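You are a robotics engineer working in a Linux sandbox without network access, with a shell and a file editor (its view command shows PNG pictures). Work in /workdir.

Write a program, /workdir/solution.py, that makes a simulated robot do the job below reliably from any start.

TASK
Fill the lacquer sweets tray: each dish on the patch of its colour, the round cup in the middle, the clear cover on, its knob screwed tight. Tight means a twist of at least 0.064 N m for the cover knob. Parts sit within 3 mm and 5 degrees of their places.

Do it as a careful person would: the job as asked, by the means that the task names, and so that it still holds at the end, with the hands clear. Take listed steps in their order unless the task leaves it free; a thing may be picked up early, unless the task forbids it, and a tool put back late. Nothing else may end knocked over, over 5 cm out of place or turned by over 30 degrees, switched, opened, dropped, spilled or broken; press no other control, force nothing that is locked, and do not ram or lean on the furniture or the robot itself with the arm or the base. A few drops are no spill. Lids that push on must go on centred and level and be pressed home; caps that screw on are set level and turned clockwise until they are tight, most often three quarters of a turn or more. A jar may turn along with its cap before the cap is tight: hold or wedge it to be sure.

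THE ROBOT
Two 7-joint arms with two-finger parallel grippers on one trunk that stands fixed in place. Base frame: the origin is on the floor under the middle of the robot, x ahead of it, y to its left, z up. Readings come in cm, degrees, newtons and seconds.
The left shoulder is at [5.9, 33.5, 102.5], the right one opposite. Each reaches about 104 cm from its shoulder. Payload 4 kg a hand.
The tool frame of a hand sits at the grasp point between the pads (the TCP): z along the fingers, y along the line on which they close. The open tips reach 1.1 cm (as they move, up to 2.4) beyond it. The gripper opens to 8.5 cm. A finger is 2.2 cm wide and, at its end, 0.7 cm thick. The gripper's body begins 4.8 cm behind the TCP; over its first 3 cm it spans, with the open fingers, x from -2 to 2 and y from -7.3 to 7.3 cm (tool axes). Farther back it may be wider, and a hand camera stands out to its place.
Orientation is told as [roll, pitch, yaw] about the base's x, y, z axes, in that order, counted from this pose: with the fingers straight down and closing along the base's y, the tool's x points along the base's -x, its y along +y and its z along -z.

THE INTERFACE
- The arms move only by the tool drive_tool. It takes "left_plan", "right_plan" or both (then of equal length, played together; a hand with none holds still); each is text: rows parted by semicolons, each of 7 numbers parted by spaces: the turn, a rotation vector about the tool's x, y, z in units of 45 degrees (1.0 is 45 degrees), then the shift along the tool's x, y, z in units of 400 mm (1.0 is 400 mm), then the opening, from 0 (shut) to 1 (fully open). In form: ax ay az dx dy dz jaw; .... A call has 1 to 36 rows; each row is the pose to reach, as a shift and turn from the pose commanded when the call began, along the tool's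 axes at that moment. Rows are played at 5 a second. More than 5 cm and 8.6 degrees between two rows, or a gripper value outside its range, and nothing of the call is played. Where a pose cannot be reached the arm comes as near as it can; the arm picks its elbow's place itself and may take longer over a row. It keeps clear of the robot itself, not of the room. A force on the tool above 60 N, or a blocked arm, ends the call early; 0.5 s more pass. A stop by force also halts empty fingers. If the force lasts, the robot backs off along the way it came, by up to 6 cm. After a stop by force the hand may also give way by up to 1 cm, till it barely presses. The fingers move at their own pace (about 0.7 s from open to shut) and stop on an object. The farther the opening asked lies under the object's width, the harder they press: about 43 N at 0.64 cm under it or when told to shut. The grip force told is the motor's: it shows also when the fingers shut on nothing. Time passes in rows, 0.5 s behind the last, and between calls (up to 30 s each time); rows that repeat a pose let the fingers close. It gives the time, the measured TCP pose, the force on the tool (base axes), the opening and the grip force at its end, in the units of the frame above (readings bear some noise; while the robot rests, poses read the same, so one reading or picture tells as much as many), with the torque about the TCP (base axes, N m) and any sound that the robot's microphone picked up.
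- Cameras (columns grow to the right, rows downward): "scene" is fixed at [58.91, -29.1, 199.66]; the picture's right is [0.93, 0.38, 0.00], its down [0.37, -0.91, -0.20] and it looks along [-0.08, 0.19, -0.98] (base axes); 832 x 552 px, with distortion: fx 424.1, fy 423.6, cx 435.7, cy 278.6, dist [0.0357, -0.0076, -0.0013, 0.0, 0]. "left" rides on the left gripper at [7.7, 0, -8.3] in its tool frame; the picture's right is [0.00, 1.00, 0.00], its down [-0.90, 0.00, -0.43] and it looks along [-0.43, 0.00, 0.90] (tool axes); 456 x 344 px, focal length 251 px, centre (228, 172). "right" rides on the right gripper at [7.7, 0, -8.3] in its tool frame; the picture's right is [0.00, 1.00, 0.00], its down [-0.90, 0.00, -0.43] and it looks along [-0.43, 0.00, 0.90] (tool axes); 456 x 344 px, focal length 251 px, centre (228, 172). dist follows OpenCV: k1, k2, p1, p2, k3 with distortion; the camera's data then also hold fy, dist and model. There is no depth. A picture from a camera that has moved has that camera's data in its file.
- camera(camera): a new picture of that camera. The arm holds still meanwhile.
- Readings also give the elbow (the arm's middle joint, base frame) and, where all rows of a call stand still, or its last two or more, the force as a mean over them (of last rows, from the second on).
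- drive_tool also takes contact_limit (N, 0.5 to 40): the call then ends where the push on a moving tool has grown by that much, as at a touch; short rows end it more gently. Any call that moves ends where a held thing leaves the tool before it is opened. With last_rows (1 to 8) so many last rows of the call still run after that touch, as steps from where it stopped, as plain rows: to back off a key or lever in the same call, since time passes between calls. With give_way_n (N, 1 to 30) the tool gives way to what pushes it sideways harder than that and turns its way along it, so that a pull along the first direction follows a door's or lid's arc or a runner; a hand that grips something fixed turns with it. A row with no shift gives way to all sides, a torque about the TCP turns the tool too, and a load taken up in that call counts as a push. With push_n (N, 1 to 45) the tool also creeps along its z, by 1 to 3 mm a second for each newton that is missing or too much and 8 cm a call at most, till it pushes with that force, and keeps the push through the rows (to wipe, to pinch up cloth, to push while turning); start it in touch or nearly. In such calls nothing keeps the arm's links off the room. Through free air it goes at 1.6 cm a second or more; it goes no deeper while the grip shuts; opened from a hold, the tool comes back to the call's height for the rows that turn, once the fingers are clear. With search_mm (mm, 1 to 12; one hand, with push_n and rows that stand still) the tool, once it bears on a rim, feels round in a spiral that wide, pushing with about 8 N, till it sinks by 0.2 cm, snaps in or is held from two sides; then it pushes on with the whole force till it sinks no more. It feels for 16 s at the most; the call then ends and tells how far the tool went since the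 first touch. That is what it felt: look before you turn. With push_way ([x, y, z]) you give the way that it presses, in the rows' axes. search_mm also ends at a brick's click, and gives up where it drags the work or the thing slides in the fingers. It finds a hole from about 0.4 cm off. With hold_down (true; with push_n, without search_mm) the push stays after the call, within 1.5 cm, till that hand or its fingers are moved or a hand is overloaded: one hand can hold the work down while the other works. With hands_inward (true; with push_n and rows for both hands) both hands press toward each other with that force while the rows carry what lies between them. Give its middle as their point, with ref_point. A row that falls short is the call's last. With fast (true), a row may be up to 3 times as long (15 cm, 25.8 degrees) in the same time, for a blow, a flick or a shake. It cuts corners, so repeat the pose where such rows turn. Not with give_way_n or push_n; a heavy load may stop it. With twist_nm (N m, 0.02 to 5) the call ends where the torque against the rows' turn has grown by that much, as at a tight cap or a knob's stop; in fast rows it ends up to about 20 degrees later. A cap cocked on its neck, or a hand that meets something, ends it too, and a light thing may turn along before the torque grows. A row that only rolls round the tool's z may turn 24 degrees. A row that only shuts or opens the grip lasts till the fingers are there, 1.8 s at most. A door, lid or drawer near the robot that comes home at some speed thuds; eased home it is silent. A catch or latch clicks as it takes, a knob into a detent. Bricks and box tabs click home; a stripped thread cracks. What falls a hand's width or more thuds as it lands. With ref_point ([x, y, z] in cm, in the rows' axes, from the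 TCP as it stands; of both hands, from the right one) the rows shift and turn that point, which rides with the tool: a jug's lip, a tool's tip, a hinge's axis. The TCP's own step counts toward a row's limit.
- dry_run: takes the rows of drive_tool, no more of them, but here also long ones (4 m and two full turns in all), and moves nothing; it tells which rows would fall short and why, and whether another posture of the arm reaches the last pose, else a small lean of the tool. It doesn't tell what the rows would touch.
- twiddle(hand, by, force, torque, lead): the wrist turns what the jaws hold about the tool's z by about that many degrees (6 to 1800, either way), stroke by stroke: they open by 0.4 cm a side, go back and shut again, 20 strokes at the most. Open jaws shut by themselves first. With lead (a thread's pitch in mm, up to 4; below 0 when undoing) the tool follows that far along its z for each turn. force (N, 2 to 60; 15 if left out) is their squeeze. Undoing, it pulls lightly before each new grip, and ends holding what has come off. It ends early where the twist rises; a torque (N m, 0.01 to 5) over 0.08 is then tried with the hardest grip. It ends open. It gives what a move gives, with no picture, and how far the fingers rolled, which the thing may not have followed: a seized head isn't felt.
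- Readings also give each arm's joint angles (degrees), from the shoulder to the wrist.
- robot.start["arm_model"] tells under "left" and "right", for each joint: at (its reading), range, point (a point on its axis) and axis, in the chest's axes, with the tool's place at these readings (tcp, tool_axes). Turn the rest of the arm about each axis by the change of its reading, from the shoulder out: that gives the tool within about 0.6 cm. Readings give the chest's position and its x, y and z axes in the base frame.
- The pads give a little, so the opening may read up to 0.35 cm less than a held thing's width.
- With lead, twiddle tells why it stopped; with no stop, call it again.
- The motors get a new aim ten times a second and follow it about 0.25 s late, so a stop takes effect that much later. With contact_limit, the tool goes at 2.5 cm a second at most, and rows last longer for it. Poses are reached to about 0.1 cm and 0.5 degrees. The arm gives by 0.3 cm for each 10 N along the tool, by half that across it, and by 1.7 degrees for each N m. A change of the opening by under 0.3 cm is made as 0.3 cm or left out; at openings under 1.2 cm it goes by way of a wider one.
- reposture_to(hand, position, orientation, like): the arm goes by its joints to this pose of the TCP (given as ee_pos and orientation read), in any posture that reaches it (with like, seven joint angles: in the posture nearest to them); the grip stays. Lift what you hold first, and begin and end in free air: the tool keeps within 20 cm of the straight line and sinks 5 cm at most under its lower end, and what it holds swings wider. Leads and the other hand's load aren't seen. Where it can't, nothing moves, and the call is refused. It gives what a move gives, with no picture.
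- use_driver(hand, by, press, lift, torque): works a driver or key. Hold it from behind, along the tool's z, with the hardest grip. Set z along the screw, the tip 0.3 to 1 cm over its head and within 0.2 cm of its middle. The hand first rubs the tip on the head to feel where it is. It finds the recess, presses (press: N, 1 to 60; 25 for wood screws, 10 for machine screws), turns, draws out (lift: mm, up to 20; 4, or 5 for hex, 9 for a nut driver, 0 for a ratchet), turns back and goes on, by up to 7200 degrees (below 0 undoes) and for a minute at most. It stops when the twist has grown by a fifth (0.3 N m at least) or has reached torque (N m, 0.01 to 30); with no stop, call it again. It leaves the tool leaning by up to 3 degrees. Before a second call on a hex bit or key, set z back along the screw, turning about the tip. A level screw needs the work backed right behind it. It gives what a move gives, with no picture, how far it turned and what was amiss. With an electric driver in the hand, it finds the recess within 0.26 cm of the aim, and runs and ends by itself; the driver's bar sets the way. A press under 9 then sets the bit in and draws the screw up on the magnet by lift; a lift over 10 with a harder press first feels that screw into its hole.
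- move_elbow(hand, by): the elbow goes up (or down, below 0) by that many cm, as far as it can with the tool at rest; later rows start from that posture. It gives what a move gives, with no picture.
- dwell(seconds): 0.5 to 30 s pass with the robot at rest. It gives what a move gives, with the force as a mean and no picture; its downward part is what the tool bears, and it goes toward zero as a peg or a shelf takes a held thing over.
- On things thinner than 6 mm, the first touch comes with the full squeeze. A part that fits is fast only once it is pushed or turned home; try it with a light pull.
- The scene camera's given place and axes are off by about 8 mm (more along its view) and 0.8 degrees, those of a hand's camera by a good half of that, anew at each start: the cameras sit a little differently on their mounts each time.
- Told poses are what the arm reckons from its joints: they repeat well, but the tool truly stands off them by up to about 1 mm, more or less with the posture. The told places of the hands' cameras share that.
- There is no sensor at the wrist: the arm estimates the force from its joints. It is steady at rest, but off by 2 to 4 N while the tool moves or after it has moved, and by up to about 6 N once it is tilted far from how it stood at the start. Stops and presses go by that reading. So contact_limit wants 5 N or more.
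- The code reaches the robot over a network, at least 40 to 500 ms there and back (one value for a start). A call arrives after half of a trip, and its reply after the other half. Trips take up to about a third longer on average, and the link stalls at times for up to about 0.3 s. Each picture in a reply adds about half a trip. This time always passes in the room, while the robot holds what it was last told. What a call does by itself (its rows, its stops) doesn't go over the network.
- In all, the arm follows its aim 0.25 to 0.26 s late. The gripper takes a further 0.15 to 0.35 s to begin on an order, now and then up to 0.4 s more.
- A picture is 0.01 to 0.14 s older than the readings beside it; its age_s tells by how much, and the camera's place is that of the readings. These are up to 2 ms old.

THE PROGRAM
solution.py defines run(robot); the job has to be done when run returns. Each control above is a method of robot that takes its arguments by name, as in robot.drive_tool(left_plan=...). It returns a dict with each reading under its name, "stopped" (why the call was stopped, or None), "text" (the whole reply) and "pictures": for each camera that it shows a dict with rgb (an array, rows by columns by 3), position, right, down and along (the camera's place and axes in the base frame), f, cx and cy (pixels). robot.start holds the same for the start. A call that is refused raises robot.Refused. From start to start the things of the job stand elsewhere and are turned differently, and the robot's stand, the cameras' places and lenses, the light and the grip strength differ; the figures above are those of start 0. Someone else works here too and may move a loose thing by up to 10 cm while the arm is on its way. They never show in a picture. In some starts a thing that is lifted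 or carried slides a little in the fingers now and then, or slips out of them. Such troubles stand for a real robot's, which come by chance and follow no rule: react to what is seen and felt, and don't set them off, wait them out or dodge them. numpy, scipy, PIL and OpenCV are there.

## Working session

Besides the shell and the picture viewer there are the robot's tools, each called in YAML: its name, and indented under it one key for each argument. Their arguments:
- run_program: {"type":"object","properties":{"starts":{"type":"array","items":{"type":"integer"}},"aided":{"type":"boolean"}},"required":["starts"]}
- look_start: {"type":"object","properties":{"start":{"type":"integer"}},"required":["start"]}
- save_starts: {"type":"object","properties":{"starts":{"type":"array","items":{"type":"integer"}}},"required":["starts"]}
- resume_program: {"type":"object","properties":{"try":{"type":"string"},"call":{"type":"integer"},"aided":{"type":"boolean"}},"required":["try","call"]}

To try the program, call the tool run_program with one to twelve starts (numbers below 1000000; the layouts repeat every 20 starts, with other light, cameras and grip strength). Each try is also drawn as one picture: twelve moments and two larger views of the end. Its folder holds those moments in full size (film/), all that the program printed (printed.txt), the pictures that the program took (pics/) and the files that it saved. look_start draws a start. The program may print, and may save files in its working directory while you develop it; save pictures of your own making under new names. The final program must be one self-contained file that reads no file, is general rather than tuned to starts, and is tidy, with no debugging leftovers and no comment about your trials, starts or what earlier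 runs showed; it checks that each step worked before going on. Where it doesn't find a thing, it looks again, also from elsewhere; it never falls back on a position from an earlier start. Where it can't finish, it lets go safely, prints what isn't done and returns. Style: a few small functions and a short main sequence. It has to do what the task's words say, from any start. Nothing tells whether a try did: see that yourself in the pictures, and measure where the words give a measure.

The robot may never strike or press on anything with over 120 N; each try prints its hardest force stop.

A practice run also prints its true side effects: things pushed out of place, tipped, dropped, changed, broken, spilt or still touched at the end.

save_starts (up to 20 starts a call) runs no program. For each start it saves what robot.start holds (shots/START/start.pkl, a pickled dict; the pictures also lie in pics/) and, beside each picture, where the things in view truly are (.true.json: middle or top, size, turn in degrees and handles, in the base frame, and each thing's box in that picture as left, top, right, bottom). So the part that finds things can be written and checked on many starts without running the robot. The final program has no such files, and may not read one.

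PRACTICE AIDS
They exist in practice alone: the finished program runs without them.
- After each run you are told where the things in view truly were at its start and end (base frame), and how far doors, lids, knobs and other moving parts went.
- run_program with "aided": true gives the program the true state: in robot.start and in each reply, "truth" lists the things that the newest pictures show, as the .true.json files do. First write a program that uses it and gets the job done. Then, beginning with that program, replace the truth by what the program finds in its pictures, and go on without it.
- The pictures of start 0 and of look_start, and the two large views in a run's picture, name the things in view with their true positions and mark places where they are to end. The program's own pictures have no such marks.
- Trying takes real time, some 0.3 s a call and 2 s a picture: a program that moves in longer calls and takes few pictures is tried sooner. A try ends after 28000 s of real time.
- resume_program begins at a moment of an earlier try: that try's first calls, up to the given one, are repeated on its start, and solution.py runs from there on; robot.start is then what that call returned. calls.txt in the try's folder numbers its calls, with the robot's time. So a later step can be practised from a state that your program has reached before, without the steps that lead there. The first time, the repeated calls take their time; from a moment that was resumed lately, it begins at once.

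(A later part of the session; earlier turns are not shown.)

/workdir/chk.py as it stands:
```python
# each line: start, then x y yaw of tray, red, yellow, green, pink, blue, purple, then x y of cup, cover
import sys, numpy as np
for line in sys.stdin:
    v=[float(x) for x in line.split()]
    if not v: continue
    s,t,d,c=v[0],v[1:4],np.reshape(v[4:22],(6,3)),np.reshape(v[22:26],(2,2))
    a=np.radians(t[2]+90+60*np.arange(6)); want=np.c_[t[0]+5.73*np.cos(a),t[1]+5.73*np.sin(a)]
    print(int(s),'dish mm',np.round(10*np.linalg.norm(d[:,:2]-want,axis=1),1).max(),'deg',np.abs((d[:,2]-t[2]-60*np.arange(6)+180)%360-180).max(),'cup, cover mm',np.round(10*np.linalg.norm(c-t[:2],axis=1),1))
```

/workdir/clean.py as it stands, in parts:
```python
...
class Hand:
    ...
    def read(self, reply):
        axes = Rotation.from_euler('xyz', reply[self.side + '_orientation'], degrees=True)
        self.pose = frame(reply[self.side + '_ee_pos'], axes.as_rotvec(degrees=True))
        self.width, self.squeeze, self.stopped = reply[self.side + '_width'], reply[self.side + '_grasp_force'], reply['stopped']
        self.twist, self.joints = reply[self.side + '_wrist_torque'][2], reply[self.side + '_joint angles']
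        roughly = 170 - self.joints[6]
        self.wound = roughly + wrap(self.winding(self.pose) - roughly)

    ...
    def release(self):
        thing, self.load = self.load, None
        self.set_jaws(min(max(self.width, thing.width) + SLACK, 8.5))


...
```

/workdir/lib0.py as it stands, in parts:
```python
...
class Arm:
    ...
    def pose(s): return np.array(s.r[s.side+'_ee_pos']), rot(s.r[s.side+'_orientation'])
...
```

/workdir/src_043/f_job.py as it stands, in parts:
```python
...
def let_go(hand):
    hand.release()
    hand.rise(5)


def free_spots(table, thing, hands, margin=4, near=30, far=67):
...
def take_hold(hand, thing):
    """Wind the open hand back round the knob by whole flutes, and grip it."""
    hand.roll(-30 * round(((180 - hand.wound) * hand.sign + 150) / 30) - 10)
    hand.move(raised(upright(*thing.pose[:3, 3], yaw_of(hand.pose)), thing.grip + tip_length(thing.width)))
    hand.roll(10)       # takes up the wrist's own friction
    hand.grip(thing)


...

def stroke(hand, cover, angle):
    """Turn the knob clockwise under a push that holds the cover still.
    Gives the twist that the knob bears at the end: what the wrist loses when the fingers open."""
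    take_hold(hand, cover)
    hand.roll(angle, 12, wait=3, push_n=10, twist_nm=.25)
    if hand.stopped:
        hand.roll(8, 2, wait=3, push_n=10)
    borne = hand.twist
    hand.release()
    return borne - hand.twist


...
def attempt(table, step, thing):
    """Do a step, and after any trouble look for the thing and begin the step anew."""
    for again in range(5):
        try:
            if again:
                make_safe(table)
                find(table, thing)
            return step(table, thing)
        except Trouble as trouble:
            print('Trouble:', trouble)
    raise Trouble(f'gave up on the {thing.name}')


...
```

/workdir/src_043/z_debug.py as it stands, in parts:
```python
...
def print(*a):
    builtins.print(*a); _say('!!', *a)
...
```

```bash
cd /workdir && python - <<'E'
s=open('src/f_job.py').read() if 'def stroke' in open('src/f_job.py').read() else None
print(s is not None)
import re
for f in ('src/e_travel.py','src/f_job.py'):
    s=open(f).read()
    if 'def stroke' in s:
        s=s.replace('''when the fingers open."""
    take_hold(hand, cover)
''','''when the fingers open."""
    level = cover.pose[2, 3]
    take_hold(hand, cover)
''').replace('''    hand.release()
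    return borne - hand.twist
''','''    hand.release()
    cover.pose[2, 3] = level        # the fingers creep down the knob, but the cover does not sink
    return borne - hand.twist
''')
    s=s.replace("for again in range(5):","for again in range(7):")
    open(f,'w').write(s)
E
diff -r src src_043; ./build.sh
```

```text
True
diff -r src/f_job.py src_043/f_job.py
241d240
<     level = cover.pose[2, 3]
248d246
<     cover.pose[2, 3] = level        # the fingers creep down the knob, but the cover does not sink
287c285
<     for again in range(7):
---
>     for again in range(5):
1146 clean.py
```

run_program:
  starts: [102,103,105,106,107,109,110,112,114,115,118,120]

```text
start 102: the program ran to its end; ended at 725 s after 313 calls; force stops 0; side effects: none; picture: runs/044_start102/film.png
truly, at the start (base frame, cm): lacquer sweets tray middle [50.5, -3.9, 83.0], turned -85.0 degrees; red sweets dish middle [58.5, 18.5, 83.5], turned 174.0 degrees; yellow sweets dish middle [42.5, 30.7, 83.5], turned -63.0 degrees; green sweets dish middle [55.1, -20.8, 83.5], turned -91.0 degrees; pink sweets dish middle [47.5, 17.9, 83.5], turned -22.0 degrees; blue sweets dish middle [56.6, 33.3, 83.5], turned 120.0 degrees; purple sweets dish middle [40.5, -22.6, 83.5], turned -137.0 degrees; round sweets cup middle [56.7, -30.6, 84.2], turned -90.0 degrees; clear tray cover middle [46.5, -46.7, 85.0], turned -74.0 degrees; cover knob middle [48.4, -23.1, 83.5], turned -1.0 degrees; pestle middle [68.0, 10.0, 90.0], turned -90.0 degrees
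truly, at the end (base frame, cm): lacquer sweets tray middle [50.6, -3.8, 83.0], turned -85.0 degrees; red sweets dish middle [56.3, -3.4, 84.3], turned -85.0 degrees; yellow sweets dish middle [53.1, 1.3, 84.3], turned -25.0 degrees; green sweets dish middle [47.4, 0.9, 84.3], turned 35.0 degrees; pink sweets dish middle [44.9, -4.2, 84.3], turned 95.0 degrees; blue sweets dish middle [48.1, -8.9, 84.3], turned 155.0 degrees; purple sweets dish middle [53.8, -8.5, 84.3], turned -145.0 degrees; round sweets cup middle [50.7, -3.8, 85.0], turned -60.0 degrees; clear tray cover middle [50.6, -3.6, 85.8], turned -23.0 degrees; cover knob middle [50.6, -3.6, 89.6], turned 22.0 degrees; tea cup middle [68.0, 40.0, 84.1], turned -86.0 degrees; lime middle [68.0, -52.0, 84.0], turned -80.0 degrees; sponge middle [70.0, -43.0, 83.6]; juice glass middle [70.0, 32.0, 86.0], turned -82.0 degrees; kumquat middle [76.0, -52.0, 83.4], turned -93.0 degrees; perilla bunch middle [72.2, -28.5, 83.6], turned -90.0 degrees
truly, parts that move: citrus press ram slides from 0 (shut) to 70 (open) mm: 0 at the start, 0 to 0 on the way, 0 at the end
Done: the tray is filled and covered, and the knob bore a twist of 0.37 N m.

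start 103: the program ran to its end; ended at 631 s after 310 calls; force stops 0; side effects: none; picture: runs/044_start103/film.png
truly, at the start (base frame, cm): lacquer sweets tray middle [48.4, 3.2, 83.0], turned -88.0 degrees; red sweets dish middle [51.2, 20.0, 83.5], turned -106.0 degrees; yellow sweets dish middle [49.4, 41.3, 83.5], turned 156.0 degrees; green sweets dish middle [52.9, -16.6, 83.5], turned -20.0 degrees; pink sweets dish middle [38.2, 19.6, 83.5], turned 60.0 degrees; blue sweets dish middle [53.7, 30.6, 83.5], turned -25.0 degrees; purple sweets dish middle [42.1, -12.6, 83.5], turned -87.0 degrees; round sweets cup middle [33.4, -24.3, 84.2], turned 37.0 degrees; clear tray cover middle [46.0, -42.1, 85.0], turned 19.0 degrees; cover knob middle [46.6, -25.8, 83.5], turned -171.0 degrees; pestle middle [63.0, 15.0, 90.0], turned -90.0 degrees; mint bunch middle [67.2, -17.0, 83.6], turned -90.0 degrees; perilla bunch middle [67.2, -23.5, 83.6], turned -90.0 degrees; juice glass middle [65.0, 37.0, 86.0], turned -82.0 degrees; sponge middle [65.0, -38.0, 83.6]; stone mortar middle [68.0, 3.0, 86.3], turned -90.0 degrees
truly, at the end (base frame, cm): lacquer sweets tray middle [48.5, 3.1, 83.0], turned -88.0 degrees; red sweets dish middle [54.2, 3.2, 84.3], turned -89.0 degrees; yellow sweets dish middle [51.2, 8.1, 84.3], turned -29.0 degrees; green sweets dish middle [45.5, 8.0, 84.3], turned 32.0 degrees; pink sweets dish middle [42.8, 2.9, 84.3], turned 92.0 degrees; blue sweets dish middle [45.8, -1.9, 84.3], turned 151.0 degrees; purple sweets dish middle [51.5, -1.7, 84.3], turned -148.0 degrees; round sweets cup middle [48.5, 3.1, 85.0], turned 58.0 degrees; clear tray cover middle [48.6, 3.1, 85.8], turned 51.0 degrees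; cover knob middle [48.6, 3.1, 89.6], turned -102.0 degrees; lime middle [63.0, -47.0, 84.0], turned -80.0 degrees; tea cup middle [63.0, 45.0, 84.1], turned -86.0 degrees; tea cup middle [63.0, 52.0, 84.1], turned -98.0 degrees; juice glass middle [65.0, 37.0, 86.0], turned -82.0 degrees; sponge middle [65.0, -38.0, 83.6]; measuring cup middle [65.0, 62.0, 85.9], turned -101.0 degrees
Done: the tray is filled and covered, and the knob bore a twist of 0.31 N m.

start 105: the program ran to its end; ended at 658 s after 308 calls; force stops 0; side effects: none; picture: runs/044_start105/film.png
truly, at the start (base frame, cm): lacquer sweets tray middle [57.9, 1.5, 83.0], turned -88.0 degrees; red sweets dish middle [62.3, 19.5, 83.5], turned 46.0 degrees; yellow sweets dish middle [53.4, 38.5, 83.5], turned 50.0 degrees; green sweets dish middle [69.6, -18.5, 83.5], turned -94.0 degrees; pink sweets dish middle [49.9, 18.3, 83.5], turned -5.0 degrees; blue sweets dish middle [72.0, 29.8, 83.5], turned 90.0 degrees; purple sweets dish middle [58.7, -16.4, 83.5], turned 159.0 degrees; round sweets cup middle [60.4, -25.7, 84.2], turned -73.0 degrees; clear tray cover middle [55.5, -42.8, 85.0], turned -159.0 degrees; cover knob middle [52.9, -25.4, 83.5], turned 178.0 degrees; pestle middle [78.0, 15.0, 90.0], turned -90.0 degrees
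truly, at the end (base frame, cm): lacquer sweets tray middle [58.1, 1.5, 83.0], turned -89.0 degrees; red sweets dish middle [63.8, 1.7, 84.3], turned -89.0 degrees; yellow sweets dish middle [60.9, 6.5, 84.3], turned -28.0 degrees; green sweets dish middle [55.2, 6.3, 84.3], turned 31.0 degrees; pink sweets dish middle [52.4, 1.3, 84.3], turned 92.0 degrees; blue sweets dish middle [55.4, -3.6, 84.3], turned 151.0 degrees; purple sweets dish middle [61.1, -3.4, 84.3], turned -148.0 degrees; round sweets cup middle [58.1, 1.5, 85.0], turned -48.0 degrees; clear tray cover middle [58.3, 1.4, 85.8], turned -131.0 degrees; cover knob middle [58.3, 1.4, 89.6], turned -173.0 degrees; tea cup middle [78.0, 45.0, 84.1], turned -86.0 degrees; lime middle [78.0, -47.0, 84.0], turned -80.0 degrees
Trouble: the green dish slipped out of the fingers
Done: the tray is filled and covered, and the knob bore a twist of 0.38 N m.

start 106: the program ran to its end; ended at 776 s after 370 calls; force stops 0; side effects: none; picture: runs/044_start106/film.png
truly, at the start (base frame, cm): lacquer sweets tray middle [62.9, 13.1, 83.0], turned 88.0 degrees; red sweets dish middle [66.6, 32.5, 83.5], turned -22.0 degrees; yellow sweets dish middle [51.7, 41.1, 83.5], turned -50.0 degrees; green sweets dish middle [68.6, -3.2, 83.5], turned 5.0 degrees; pink sweets dish middle [52.5, 30.3, 83.5], turned 168.0 degrees; blue sweets dish middle [63.6, 45.4, 83.5], turned 71.0 degrees; purple sweets dish middle [51.7, -4.9, 83.5], turned 45.0 degrees; round sweets cup middle [65.5, -15.5, 84.2], turned -90.0 degrees; clear tray cover middle [58.4, -32.3, 85.0], turned -23.0 degrees; cover knob middle [60.5, -8.8, 83.5], turned 68.0 degrees; pestle middle [78.0, 25.0, 90.0],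 turned -90.0 degrees
truly, at the end (base frame, cm): lacquer sweets tray middle [63.0, 13.0, 83.0], turned 88.0 degrees; red sweets dish middle [57.4, 13.2, 84.3], turned 88.0 degrees; yellow sweets dish middle [60.0, 8.2, 84.3], turned 148.0 degrees; green sweets dish middle [65.6, 7.9, 84.3], turned -152.0 degrees; pink sweets dish middle [68.7, 12.8, 84.3], turned -92.0 degrees; blue sweets dish middle [65.9, 17.6, 84.3], turned -32.0 degrees; purple sweets dish middle [60.4, 18.0, 84.3], turned 28.0 degrees; round sweets cup middle [63.0, 13.0, 85.0], turned -59.0 degrees; clear tray cover middle [63.1, 13.0, 85.8], turned 11.0 degrees; cover knob middle [63.1, 13.0, 89.6], turned 79.0 degrees
truly, parts that move: citrus press ram slides from 0 (shut) to 70 (open) mm: 0 at the start, 0 to 0 on the way, 0 at the end
Done: the tray is filled and covered, and the knob bore a twist of 0.42 N m.

start 107: the program ran to its end; ended at 652 s after 314 calls; force stops 0; side effects: none; picture: runs/044_start107/film.png
truly, at the start (base frame, cm): lacquer sweets tray middle [55.9, 4.1, 83.0], turned -1.0 degrees; red sweets dish middle [61.7, 25.7, 83.5], turned -75.0 degrees; yellow sweets dish middle [51.4, 36.0, 83.5], turned -79.0 degrees; green sweets dish middle [68.5, -12.2, 83.5], turned 94.0 degrees; pink sweets dish middle [51.0, 22.2, 83.5], turned -42.0 degrees; blue sweets dish middle [62.5, 39.0, 83.5], turned -152.0 degrees; purple sweets dish middle [54.3, -14.2, 83.5], turned 137.0 degrees; round sweets cup middle [65.6, -21.9, 84.2], turned -177.0 degrees; clear tray cover middle [61.2, -40.9, 85.0], turned -85.0 degrees; cover knob middle [57.3, -25.8, 83.5], turned -164.0 degrees; pestle middle [78.0, 15.0, 90.0], turned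 -90.0 degrees
truly, at the end (base frame, cm): lacquer sweets tray middle [56.0, 4.1, 83.0], turned -1.0 degrees; red sweets dish middle [56.1, 9.8, 84.3], turned -1.0 degrees; yellow sweets dish middle [51.1, 7.0, 84.3], turned 59.0 degrees; green sweets dish middle [51.1, 1.3, 84.3], turned 119.0 degrees; pink sweets dish middle [56.0, -1.6, 84.3], turned 179.0 degrees; blue sweets dish middle [60.9, 1.2, 84.3], turned -121.0 degrees; purple sweets dish middle [61.0, 6.8, 84.3], turned -61.0 degrees; round sweets cup middle [56.0, 4.1, 85.0], turned -160.0 degrees; clear tray cover middle [56.2, 4.1, 85.8], turned -66.0 degrees; cover knob middle [56.2, 4.1, 89.6], turned -118.0 degrees; lime middle [78.0, -47.0, 84.0], turned -80.0 degrees
truly, parts that move: herb spinner crank turns from 0 (shut) to 360 (open) degrees: -0 at the start, -0 to -0 on the way, -0 at the end
Trouble: the blue dish slipped out of the fingers
Done: the tray is filled and covered, and the knob bore a twist of 0.45 N m.

start 109: the program ran to its end; ended at 684 s after 307 calls; force stops 0; side effects: none; picture: runs/044_start109/film.png
truly, at the start (base frame, cm): lacquer sweets tray middle [48.3, -2.3, 83.0], turned -85.0 degrees; red sweets dish middle [53.6, 19.0, 83.5], turned -104.0 degrees; yellow sweets dish middle [35.7, 30.6, 83.5], turned 123.0 degrees; green sweets dish middle [50.3, -19.6, 83.5], turned -70.0 degrees; pink sweets dish middle [37.3, 18.0, 83.5], turned -52.0 degrees; blue sweets dish middle [47.3, 31.4, 83.5], turned -62.0 degrees; purple sweets dish middle [40.0, -28.1, 83.5], turned -91.0 degrees; round sweets cup middle [50.7, -29.2, 84.2], turned -5.0 degrees; clear tray cover middle [46.3, -47.9, 85.0], turned 162.0 degrees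; cover knob middle [32.8, -23.5, 83.5], turned -150.0 degrees; pestle middle [63.0, 10.0, 90.0], turned -90.0 degrees; mint bunch middle [67.2, -22.0, 83.6], turned -90.0 degrees; perilla bunch middle [67.2, -28.5, 83.6], turned -90.0 degrees; stone mortar middle [68.0, -2.0, 86.3], turned -90.0 degrees; sponge middle [65.0, -43.0, 83.6]
truly, at the end (base frame, cm): lacquer sweets tray middle [48.4, -2.2, 83.0], turned -85.0 degrees; red sweets dish middle [54.0, -1.7, 84.3], turned -85.0 degrees; yellow sweets dish middle [50.8, 2.9, 84.3], turned -25.0 degrees; green sweets dish middle [45.0, 2.4, 84.3], turned 35.0 degrees; pink sweets dish middle [42.7, -2.8, 84.3], turned 95.0 degrees; blue sweets dish middle [46.0, -7.4, 84.3], turned 155.0 degrees; purple sweets dish middle [51.7, -6.9, 84.3], turned -145.0 degrees; round sweets cup middle [48.4, -2.2, 85.0], turned 25.0 degrees; clear tray cover middle [48.4, -2.1, 85.8], turned -149.0 degrees; cover knob middle [48.4, -2.1, 89.6], turned -146.0 degrees; tea cup middle [63.0, 40.0, 84.1], turned -86.0 degrees; lime middle [63.0, -52.0, 84.0], turned -80.0 degrees; sponge middle [65.0, -43.0, 83.6]; juice glass middle [65.0, 32.0, 86.0], turned -82.0 degrees; kumquat middle [71.0, -52.0, 83.4], turned -93.0 degrees; perilla bunch middle [67.2, -28.5, 83.6], turned -90.0 degrees
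truly, parts that move: citrus press ram slides from 0 (shut) to 70 (open) mm: 0 at the start, 0 to 0 on the way, 0 at the end
Trouble: the fingers missed the blue dish
Done: the tray is filled and covered, and the knob bore a twist of 0.33 N m.

start 110: the program ran to its end; ended at 616 s after 298 calls; force stops 0; side effects: none; picture: runs/044_start110/film.png
truly, at the start (base frame, cm): lacquer sweets tray middle [44.6, 13.6, 83.0], turned -87.0 degrees; red sweets dish middle [52.5, 31.1, 83.5], turned -4.0 degrees; yellow sweets dish middle [38.3, 49.0, 83.5], turned 70.0 degrees; green sweets dish middle [54.4, -2.4, 83.5], turned 177.0 degrees; pink sweets dish middle [41.3, 31.7, 83.5], turned 152.0 degrees; blue sweets dish middle [51.9, 46.5, 83.5], turned 92.0 degrees; purple sweets dish middle [36.3, -2.4, 83.5], turned 176.0 degrees; round sweets cup middle [48.2, -13.5, 84.2], turned -106.0 degrees; clear tray cover middle [45.5, -31.5, 85.0], turned -11.0 degrees; cover knob middle [35.1, -14.1, 83.5], turned 145.0 degrees; pestle middle [63.0, 25.0, 90.0], turned -90.0 degrees; juice glass middle [65.0, 47.0, 86.0], turned -82.0 degrees; tea cup middle [63.0, 55.0, 84.1], turned -86.0 degrees; tea cup middle [63.0, 62.0, 84.1], turned -98.0 degrees; citrus press ram middle [85.2, 33.0, 107.3], slid to 0.0 (shut 0.0, open 7.0); mint bunch middle [67.2, -7.0, 83.6], turned -90.0 degrees
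truly, at the end (base frame, cm): lacquer sweets tray middle [44.8, 13.6, 83.0], turned -88.0 degrees; red sweets dish middle [50.4, 13.9, 84.3], turned -88.0 degrees; yellow sweets dish middle [47.4, 18.6, 84.3], turned -28.0 degrees; green sweets dish middle [41.7, 18.4, 84.3], turned 32.0 degrees; pink sweets dish middle [39.1, 13.4, 84.3], turned 92.0 degrees; blue sweets dish middle [42.1, 8.5, 84.3], turned 153.0 degrees; purple sweets dish middle [47.8, 8.8, 84.3], turned -147.0 degrees; round sweets cup middle [44.8, 13.6, 85.0], turned -91.0 degrees; clear tray cover middle [44.9, 13.6, 85.8], turned 24.0 degrees; cover knob middle [44.9, 13.6, 89.6], turned 143.0 degrees; juice glass middle [65.0, 47.0, 86.0], turned -82.0 degrees; lime middle [63.0, -37.0, 84.0], turned -80.0 degrees; tea cup middle [63.0, 55.0, 84.1], turned -86.0 degrees; pestle middle [63.0, 25.0, 90.0], turned -90.0 degrees; tea cup middle [63.0, 62.0, 84.1], turned -98.0 degrees; sponge middle [65.0, -28.0, 83.6]
truly, parts that move: citrus press ram slides from 0 (shut) to 70 (open) mm: 0 at the start, 0 to 0 on the way, 0 at the end
Done: the tray is filled and covered, and the knob bore a twist of 0.18 N m.

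start 112: the program ran to its end; ended at 648 s after 299 calls; force stops 0; side effects: none; picture: runs/044_start112/film.png
truly, at the start (base frame, cm): lacquer sweets tray middle [45.8, 3.0, 83.0], turned -89.0 degrees; red sweets dish middle [49.8, 21.8, 83.5], turned 134.0 degrees; yellow sweets dish middle [48.7, 43.1, 83.5], turned -21.0 degrees; green sweets dish middle [45.4, -16.0, 83.5], turned -120.0 degrees; pink sweets dish middle [36.8, 21.1, 83.5], turned 0.0 degrees; blue sweets dish middle [43.2, 32.5, 83.5], turned 1.0 degrees; purple sweets dish middle [34.4, -14.6, 83.5], turned -58.0 degrees; round sweets cup middle [50.5, -25.5, 84.2], turned -90.0 degrees; clear tray cover middle [44.6, -42.3, 85.0], turned 73.0 degrees; cover knob middle [34.2, -23.9, 83.5], turned 90.0 degrees; mint bunch middle [67.2, -17.0, 83.6], turned -90.0 degrees; pestle middle [63.0, 15.0, 90.0], turned -90.0 degrees; perilla bunch middle [67.2, -23.5, 83.6], turned -90.0 degrees; stone mortar middle [68.0, 3.0, 86.3], turned -90.0 degrees; juice glass middle [65.0, 37.0, 86.0], turned -82.0 degrees; sponge middle [65.0, -38.0, 83.6]
truly, at the end (base frame, cm): lacquer sweets tray middle [45.8, 3.0, 83.0], turned -89.0 degrees; red sweets dish middle [51.5, 3.1, 84.3], turned -89.0 degrees; yellow sweets dish middle [48.6, 7.9, 84.3], turned -29.0 degrees; green sweets dish middle [42.9, 7.9, 84.3], turned 32.0 degrees; pink sweets dish middle [40.2, 2.9, 84.3], turned 92.0 degrees; blue sweets dish middle [43.0, -2.0, 84.3], turned 151.0 degrees; purple sweets dish middle [48.8, -1.9, 84.3], turned -149.0 degrees; round sweets cup middle [45.8, 2.9, 85.0], turned -67.0 degrees; clear tray cover middle [45.9, 3.0, 85.8], turned 113.0 degrees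; cover knob middle [45.9, 3.0, 89.6], turned 92.0 degrees; tea cup middle [63.0, 45.0, 84.1], turned -86.0 degrees; lime middle [63.0, -47.0, 84.0], turned -80.0 degrees; tea cup middle [63.0, 52.0, 84.1], turned -98.0 degrees; juice glass middle [65.0, 37.0, 86.0], turned -82.0 degrees; sponge middle [65.0, -38.0, 83.6]; measuring cup middle [65.0, 62.0, 85.9], turned -101.0 degrees
truly, parts that move: citrus press ram slides from 0 (shut) to 70 (open) mm: 0 at the start, 0 to 0 on the way, 0 at the end
Done: the tray is filled and covered, and the knob bore a twist of 0.20 N m.

start 114: the program ran to its end; ended at 623 s after 293 calls; force stops 0; side effects: none; picture: runs/044_start114/film.png
truly, at the start (base frame, cm): lacquer sweets tray middle [45.0, 8.0, 83.0], turned -90.0 degrees; red sweets dish middle [44.7, 29.3, 83.5], turned -119.0 degrees; yellow sweets dish middle [34.6, 37.1, 83.5], turned 74.0 degrees; green sweets dish middle [48.3, -8.6, 83.5], turned -78.0 degrees; pink sweets dish middle [33.5, 24.0, 83.5], turned -60.0 degrees; blue sweets dish middle [43.6, 46.5, 83.5], turned -3.0 degrees; purple sweets dish middle [38.2, -8.6, 83.5], turned -1.0 degrees; round sweets cup middle [44.7, -20.6, 84.2], turned -92.0 degrees; clear tray cover middle [45.9, -37.4, 85.0], turned 159.0 degrees; cover knob middle [38.0, -18.3, 83.5], turned 113.0 degrees; pestle middle [63.0, 20.0, 90.0], turned -90.0 degrees; perilla bunch middle [67.2, -18.5, 83.6], turned -90.0 degrees; mint bunch middle [67.2, -12.0, 83.6], turned -90.0 degrees; sponge middle [65.0, -33.0, 83.6]; lime middle [63.0, -42.0, 84.0], turned -80.0 degrees; stone mortar middle [68.0, 8.0, 86.3], turned -90.0 degrees
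truly, at the end (base frame, cm): lacquer sweets tray middle [45.1, 7.9, 83.0], turned -90.0 degrees; red sweets dish middle [50.8, 7.9, 84.3], turned -90.0 degrees; yellow sweets dish middle [47.9, 12.8, 84.3], turned -30.0 degrees; green sweets dish middle [42.3, 12.9, 84.3], turned 29.0 degrees; pink sweets dish middle [39.4, 7.9, 84.3], turned 90.0 degrees; blue sweets dish middle [42.2, 3.1, 84.3], turned 150.0 degrees; purple sweets dish middle [48.0, 3.0, 84.3], turned -150.0 degrees; round sweets cup middle [45.1, 7.9, 85.0], turned -64.0 degrees; clear tray cover middle [45.2, 8.0, 85.8], turned -171.0 degrees; cover knob middle [45.2, 8.0, 89.6], turned 158.0 degrees; lime middle [63.0, -42.0, 84.0], turned -80.0 degrees; juice glass middle [65.0, 42.0, 86.0], turned -82.0 degrees; tea cup middle [63.0, 50.0, 84.1], turned -86.0 degrees; sponge middle [65.0, -33.0, 83.6]; pestle middle [63.0, 20.0, 90.0], turned -90.0 degrees; kumquat middle [71.0, -42.0, 83.4], turned -93.0 degrees
truly, parts that move: citrus press ram slides from 0 (shut) to 70 (open) mm: 0 at the start, 0 to 0 on the way, 0 at the end
Done: the tray is filled and covered, and the knob bore a twist of 0.36 N m.

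start 115: the program ran to its end; ended at 673 s after 306 calls; force stops 0; side effects: none; picture: runs/044_start115/film.png
truly, at the start (base frame, cm): lacquer sweets tray middle [59.2, 3.6, 83.0], turned -91.0 degrees; red sweets dish middle [61.7, 20.0, 83.5], turned -79.0 degrees; yellow sweets dish middle [61.5, 44.4, 83.5], turned -11.0 degrees; green sweets dish middle [68.7, -13.5, 83.5], turned -133.0 degrees; pink sweets dish middle [51.1, 20.4, 83.5], turned -179.0 degrees; blue sweets dish middle [69.6, 30.9, 83.5], turned -95.0 degrees; purple sweets dish middle [49.7, -22.9, 83.5], turned -18.0 degrees; round sweets cup middle [57.9, -12.6, 84.2], turned -132.0 degrees; clear tray cover middle [54.6, -41.1, 85.0], turned -104.0 degrees; cover knob middle [58.3, -23.9, 83.5], turned 9.0 degrees
truly, at the end (base frame, cm): lacquer sweets tray middle [59.7, 3.5, 83.0], turned -91.0 degrees; red sweets dish middle [65.4, 3.2, 84.3], turned -92.0 degrees; yellow sweets dish middle [62.7, 8.3, 84.3], turned -32.0 degrees; green sweets dish middle [57.0, 8.5, 84.3], turned 29.0 degrees; pink sweets dish middle [54.1, 3.6, 84.3], turned 88.0 degrees; blue sweets dish middle [56.7, -1.4, 84.3], turned 149.0 degrees; purple sweets dish middle [62.4, -1.5, 84.3], turned -151.0 degrees; round sweets cup middle [59.8, 3.5, 85.0], turned -120.0 degrees; clear tray cover middle [59.8, 3.4, 85.8], turned -87.0 degrees; cover knob middle [59.8, 3.4, 89.6], turned 65.0 degrees; lime middle [78.0, -47.0, 84.0], turned -80.0 degrees
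truly, parts that move: citrus press ram slides from 0 (shut) to 70 (open) mm: 0 at the start, 0 to 0 on the way, 0 at the end
Done: the tray is filled and covered, and the knob bore a twist of 0.41 N m.

start 118: the program ran to its end; ended at 633 s after 299 calls; force stops 0; side effects: none; picture: runs/044_start118/film.png
truly, at the start (base frame, cm): lacquer sweets tray middle [60.7, 1.5, 83.0], turned -85.0 degrees; red sweets dish middle [64.8, 22.7, 83.5], turned 51.0 degrees; yellow sweets dish middle [51.5, 38.4, 83.5], turned 119.0 degrees; green sweets dish middle [67.4, -15.0, 83.5], turned -153.0 degrees; pink sweets dish middle [53.2, 25.5, 83.5], turned -179.0 degrees; blue sweets dish middle [64.7, 45.9, 83.5], turned -166.0 degrees; purple sweets dish middle [55.2, -15.9, 83.5], turned 176.0 degrees; round sweets cup middle [54.3, -24.2, 84.2], turned 10.0 degrees; clear tray cover middle [59.7, -42.6, 85.0], turned 74.0 degrees; cover knob middle [48.0, -15.6, 83.5], turned 11.0 degrees
truly, at the end (base frame, cm): lacquer sweets tray middle [61.0, 1.6, 83.0], turned -85.0 degrees; red sweets dish middle [66.6, 2.0, 84.3], turned -85.0 degrees; yellow sweets dish middle [63.4, 6.7, 84.3], turned -25.0 degrees; green sweets dish middle [57.6, 6.2, 84.3], turned 35.0 degrees; pink sweets dish middle [55.3, 1.0, 84.3], turned 95.0 degrees; blue sweets dish middle [58.6, -3.5, 84.3], turned 155.0 degrees; purple sweets dish middle [64.2, -3.1, 84.3], turned -145.0 degrees; round sweets cup middle [61.0, 1.6, 85.0], turned 22.0 degrees; clear tray cover middle [61.1, 1.5, 85.8], turned 107.0 degrees; cover knob middle [61.1, 1.5, 89.6], turned 10.0 degrees; lime middle [78.0, -47.0, 84.0], turned -80.0 degrees
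truly, parts that move: citrus press ram slides from 0 (shut) to 70 (open) mm: 0 at the start, 0 to 0 on the way, 0 at the end
Done: the tray is filled and covered, and the knob bore a twist of 0.41 N m.

start 120: the program ran to its end; ended at 663 s after 306 calls; force stops 0; side effects: none; picture: runs/044_start120/film.png
truly, at the start (base frame, cm): lacquer sweets tray middle [61.5, 3.2, 83.0], turned -88.0 degrees; red sweets dish middle [67.2, 20.3, 83.5], turned -109.0 degrees; yellow sweets dish middle [55.3, 46.1, 83.5], turned 177.0 degrees; green sweets dish middle [67.9, -12.9, 83.5], turned -97.0 degrees; pink sweets dish middle [55.6, 20.3, 83.5], turned 97.0 degrees; blue sweets dish middle [68.3, 33.2, 83.5], turned -60.0 degrees; purple sweets dish middle [49.2, -13.5, 83.5], turned 92.0 degrees; round sweets cup middle [60.6, -25.5, 84.2], turned 24.0 degrees; clear tray cover middle [56.8, -44.5, 85.0], turned -140.0 degrees; cover knob middle [56.3, -16.1, 83.5], turned -126.0 degrees
truly, at the end (base frame, cm): lacquer sweets tray middle [61.7, 3.2, 83.0], turned -88.0 degrees; red sweets dish middle [67.4, 3.4, 84.3], turned -88.0 degrees; yellow sweets dish middle [64.4, 8.2, 84.3], turned -28.0 degrees; green sweets dish middle [58.7, 8.1, 84.3], turned 31.0 degrees; pink sweets dish middle [56.0, 3.0, 84.3], turned 92.0 degrees; blue sweets dish middle [59.1, -1.8, 84.3], turned 152.0 degrees; purple sweets dish middle [64.6, -1.7, 84.3], turned -149.0 degrees; round sweets cup middle [61.7, 3.2, 85.0], turned 51.0 degrees; clear tray cover middle [61.8, 3.2, 85.8], turned -113.0 degrees; cover knob middle [61.8, 3.2, 89.6], turned -137.0 degrees; tea cup middle [78.0, 45.0, 84.1], turned -86.0 degrees
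truly, parts that move: citrus press ram slides from 0 (shut) to 70 (open) mm: 0 at the start, 0 to 0 on the way, 0 at the end
Done: the tray is filled and covered, and the knob bore a twist of 0.49 N m.
```

```bash
cd /workdir && python chk.py <<'E'
102 50.6 -3.8 -85 56.3 -3.4 -85 53.1 1.3 -25 47.4 0.9 35 44.9 -4.2 95 48.1 -8.9 155 53.8 -8.5 -145 50.7 -3.8 50.6 -3.6
103 48.5 3.1 -88 54.2 3.2 -89 51.2 8.1 -29 45.5 8.0 32 42.8 2.9 92 45.8 -1.9 151 51.5 -1.7 -148 48.5 3.1 48.6 3.1
105 58.1 1.5 -89 63.8 1.7 -89 60.9 6.5 -28 55.2 6.3 31 52.4 1.3 92 55.4 -3.6 151 61.1 -3.4 -148 58.1 1.5 58.3 1.4
106 63.0 13.0 88 57.4 13.2 88 60.0 8.2 148 65.6 7.9 -152 68.7 12.8 -92 65.9 17.6 -32 60.4 18.0 28 63.0 13.0 63.1 13.0
107 56.0 4.1 -1 56.1 9.8 -1 51.1 7.0 59 51.1 1.3 119 56.0 -1.6 179 60.9 1.2 -121 61.0 6.8 -61 56.0 4.1 56.2 4.1
109 48.4 -2.2 -85 54.0 -1.7 -85 50.8 2.9 -25 45.0 2.4 35 42.7 -2.8 95 46.0 -7.4 155 51.7 -6.9 -145 48.4 -2.2 48.4 -2.1
110 44.8 13.6 -88 50.4 13.9 -88 47.4 18.6 -28 41.7 18.4 32 39.1 13.4 92 42.1 8.5 153 47.8 8.8 -147 44.8 13.6 44.9 13.6
112 45.8 3.0 -89 51.5 3.1 -89 48.6 7.9 -29 42.9 7.9 32 40.2 2.9 92 43.0 -2.0 151 48.8 -1.9 -149 45.8 2.9 45.9 3.0
114 45.1 7.9 -90 50.8 7.9 -90 47.9 12.8 -30 42.3 12.9 29 39.4 7.9 90 42.2 3.1 150 48.0 3.0 -150 45.1 7.9 45.2 8.0
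115 59.7 3.5 -91 65.4 3.2 -92 62.7 8.3 -32 57.0 8.5 29 54.1 3.6 88 56.7 -1.4 149 62.4 -1.5 -151 59.8 3.5 59.8 3.4
118 61.0 1.6 -85 66.6 2.0 -85 63.4 6.7 -25 57.6 6.2 35 55.3 1.0 95 58.6 -3.5 155 64.2 -3.1 -145 61.0 1.6 61.1 1.5
120 61.7 3.2 -88 67.4 3.4 -88 64.4 8.2 -28 58.7 8.1 31 56.0 3.0 92 59.1 -1.8 152 64.6 -1.7 -149 61.7 3.2 61.8 3.2
E
for d in runs/044*; do echo -n "$d: "; grep "< stroke\|> tighten" $d/debug.txt | awk '{ if ($1=="<") printf "%.2f ", $3; else printf "| " }'; echo; done
grep "< review" runs/044_start106/debug.txt | cut -c1-330; grep -n -B22 -A16 "fingers missed" runs/044_start109/debug.txt | cut -c1-200
```

```text
102 dish mm 1.2 deg 0.0 cup, cover mm [1. 2.]
103 dish mm 1.0 deg 1.0 cup, cover mm [0. 1.]
105 dish mm 1.2 deg 1.0 cup, cover mm [0.  2.2]
106 dish mm 2.9 deg 0.0 cup, cover mm [0. 1.]
107 dish mm 1.1 deg 0.0 cup, cover mm [0. 2.]
109 dish mm 1.5 deg 0.0 cup, cover mm [0. 1.]
110 dish mm 1.6 deg 1.0 cup, cover mm [0. 1.]
112 dish mm 1.3 deg 1.0 cup, cover mm [1. 1.]
114 dish mm 1.7 deg 1.0 cup, cover mm [0.  1.4]
115 dish mm 2.0 deg 1.0 cup, cover mm [1.  1.4]
118 dish mm 1.5 deg 0.0 cup, cover mm [0.  1.4]
120 dish mm 1.4 deg 1.0 cup, cover mm [0. 1.]
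runs/044_start102: 0.02 0.00 0.03 | 0.02 0.01 0.01 0.37 0.37 
runs/044_start103: 0.01 0.01 0.02 | 0.02 0.03 0.00 0.09 0.35 0.31 
runs/044_start105: 0.01 0.01 0.01 | 0.01 0.03 0.00 0.55 0.38 
runs/044_start106: -0.01 -0.01 0.04 | 0.04 0.02 -0.03 0.47 0.42 
runs/044_start107: 0.03 0.02 0.00 | 0.04 -0.02 0.00 0.45 0.45 
runs/044_start109: 0.02 0.01 0.04 | 0.00 0.05 -0.02 0.04 0.33 0.47 
runs/044_start110: 0.00 0.00 0.00 | 0.04 0.12 0.00 0.00 0.54 0.18 
runs/044_start112: 0.04 -0.01 0.00 | 0.02 0.01 0.01 0.31 0.20 
runs/044_start114: -0.04 0.02 0.00 | 0.05 -0.01 0.04 0.36 0.39 
runs/044_start115: 0.01 0.02 0.05 | 0.01 0.01 0.01 -0.02 0.45 0.41 
runs/044_start118: 0.02 0.02 0.01 | 0.01 0.02 0.00 0.41 0.51 
runs/044_start120: 0.05 0.00 -0.04 | 0.01 0.02 0.02 0.04 0.51 0.49 
   < review True pur(-0.08,0.01,0.00 y-0.4 t0.0)
   < review True gre(-0.03,-0.01,0.00 y0.3 t0.0)
   < review True pin(0.02,0.06,0.00 y0.0 t0.0)
   < review True red(-0.11,0.04,0.00 y-0.4 t0.0)
   < review True yel(-0.01,-0.00,0.00 y-0.1 t0.0)
   < review True blu(-0.22,0.02,0.00 y0.4 t0.0)
   < review True cup(-0.02,0.01,0.00 y0.0 t0.0)
   < review True pur(-0.07,0.00,0.00 y-0.4 t0.0) gre(-0.04,-0.06,0.00 y0.7 t0.0) pin(0.03,0.08,0.00 y-0.4 t0.0) red(-0.09,0.02,0.00 y0.2 t0.0) yel(-0.02,0.07,0.00 y0.1 t0.0) blu(-0.21,0.01,0.00 y-0.1 t0.0) cup(-0.02,0.02,0.00 y0.0 t0.0)
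   < review True gre(-0.06,-0.05,0.00 y0.8 t0.0) yel(-0.02,0.05,0.00 y0.4 t0.0) pin(0.03,0.07,0.00 y0.0 t0.0) red(-0.10,0.03,0.00 y0.1 t0.0) blu(-0.22,0.01,0.00 y-0.2 t0.0) pur(-0.07,-0.02,0.00 y-0.1 t0.0) cup(-0.00,-0.00,0.00 y0.0 t0.0)
   < review True cov(0.03,0.04,0.00 y0.0 t0.0)
   < review True red(-0.09,0.04,0.00 y0.3 t0.0) yel(-0.02,0.06,0.00 y0.2 t0.0) gre(-0.04,-0.04,0.00 y0.6 t0.0) pin(0.04,0.07,0.00 y-0.1 t0.0) blu(-0.18,-0.01,0.00 y0.1 t0.0) pur(-0.06,-0.02,0.00 y-0.0 t0.0) cup(-0.06,-0.00,0.00 y0.0 t0.0) cov(0.03,0.04,0.00 y0.0 t0.0)
   < review True red(-0.08,0.07,0.00 y0.3 t0.0) yel(-0.01,0.08,0.00 y0.8 t0.0) gre(-0.03,-0.02,0.00 y0.3 t0.0) pin(0.03,0.05,0.00 y-0.6 t0.0) blu(-0.18,-0.01,0.00 y-0.5 t0.0) pur(-0.04,-0.04,0.00 y0.0 t0.0) cup(-0.04,0.00,0.00 y0.0 t0.0) cov(-0.12,-0.05,0.00 y0.0 t0.0)
299-   < lower -0.032973097338214075
300-   < set_on 0.032973097338214075
301-> let_go left
302-  137 t298.6 l n1 (50.73,2.87,86.39 y155.4 t0.2) w190 j [55, 45, 38, 83, -29, 62, 13] jaw 6.72 0.0 F[-0.2, -1.1, -0.9] Tz 0.1   
303-  138 t300.0 l n3 (50.66,2.93,91.40 y155.4 t0.2) w190 j [55, 41, 39, 80, -26, 69, 11] jaw 6.72 0.1 F[0.2, 0.1, -0.1] Tz 0.03   
304-> review  yellow dish
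305-  139 t301.5 l n3 (50.63,2.98,95.69 y155.5 t0.2) w190 j [55, 38, 40, 75, -24, 75, 9] jaw 6.72 0.0 F[-0.2, 0.0, -0.3] Tz -0.02   
306-  140 t303.5 l n6 (48.30,-2.28,98.98 y149.7 t0.3) w190 j [60, 38, 40, 68, -24, 81, 7] jaw 6.72 0.1 F[-0.4, -0.1, -0.1] Tz -0.02   
307-  141 LOOK left
308-     search tray0 (48.32,-2.35,82.00 y5.3 t0.0) 0.99
309-     seated? yellow dish (-0.01,-0.00,0.00 y-0.1 t0.0) 1.00
310-   < review True yel(-0.01,-0.00,0.00 y-0.1 t0.0)
311-> bring  blue dish
312-> pick  left blue dish
313-  142 t309.0 l n20 (47.37,31.51,88.47 y159.3 t0.0) w162 j [31, 29, 41, 108, -24, 52, 43] jaw 6.72 0.0 F[-0.4, -1.0, -0.6] Tz -0.02   
314-  143 t311.2 l n7 (47.40,31.48,88.42 y116.9 t0.1) w120 j [24, 27, 30, 108, -17, 50, 78] jaw 6.72 0.0 F[-1.0, -0.1, -0.9] Tz -0.05   
315-  144 LOOK left
316-     search blue dish0 (47.38,31.43,82.00 y27.5 t0.0) 1.00
317-  145 t312.8 l n1 (47.37,31.48,88.40 y117.5 t0.1) w120 j [24, 27, 30, 108, -18, 50, 78] jaw 6.72 0.0 F[-1.0, -0.4, 0.0] Tz -0.03   
318-  146 t315.6 l n10 (47.40,31.43,85.53 y117.5 t0.1) w120 j [22, 30, 29, 109, -20, 45, 79] jaw 6.72 0.1 F[-0.8, 0.5, -0.3] Tz 0.08 {'contact_limit': 7}  
319-  147 t317.1 l n1 (47.39,31.43,85.53 y117.5 t0.1) w120 j [22, 30, 29, 110, -20, 45, 79] jaw 4.71 0.0 F[-0.8, 0.5, -0.3] Tz 0.08   
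320-  148 t318.5 l n1 (47.39,31.43,85.53 y117.5 t0.1) w120 j [22, 30, 29, 110, -20, 45, 79] jaw 6.6 0.0 F[-0.7, 0.6, -0.3] Tz 0.08   
321:!! Trouble: the fingers missed the blue dish
322-> make_safe 
323-  149 t319.9 l n3 (47.35,31.44,90.53 y117.5 t0.1) w120 j [24, 25, 30, 106, -15, 53, 76] jaw 6.6 0.0 F[-0.8, -0.3, 0.7] Tz -0.02   
324-> find  blue dish
325-  150 t322.2 l n7 (47.37,31.45,99.03 y117.6 t0.2) w120 j [26, 19, 33, 97, -11, 67, 72] jaw 6.6 0.0 F[-0.7, -0.1, 0.4] Tz 0.1   
326-  151 LOOK left
327-     search blue dish0 (51.61,26.81,82.00 y27.5 t0.0) 1.00
328-     search blue dish90 (51.76,25.74,82.00 y177.4 t0.0) 0.33
329-     search blue dish-90 (51.76,25.74,82.00 y177.4 t0.0) 0.33
330-     search blue dish180 (51.77,25.89,82.00 y-2.6 t0.0) 0.27
331-> bring  blue dish
332-> pick  left blue dish
333-  152 t327.2 l n8 (51.64,26.78,88.48 y117.6 t0.1) w126 j [27, 32, 29, 98, -19, 54, 72] jaw 6.6 0.1 F[-0.2, -0.6, 0.3] Tz -0.08   
334-  153 LOOK left
335-     search blue dish0 (51.64,26.80,82.00 y27.5 t0.0) 1.00
336-     search blue dish90 (52.01,26.06,82.00 y159.9 t0.0) 0.22
337-     search blue dish-90 (51.60,26.79,82.00 y-2.6 t0.0) 0.35
```

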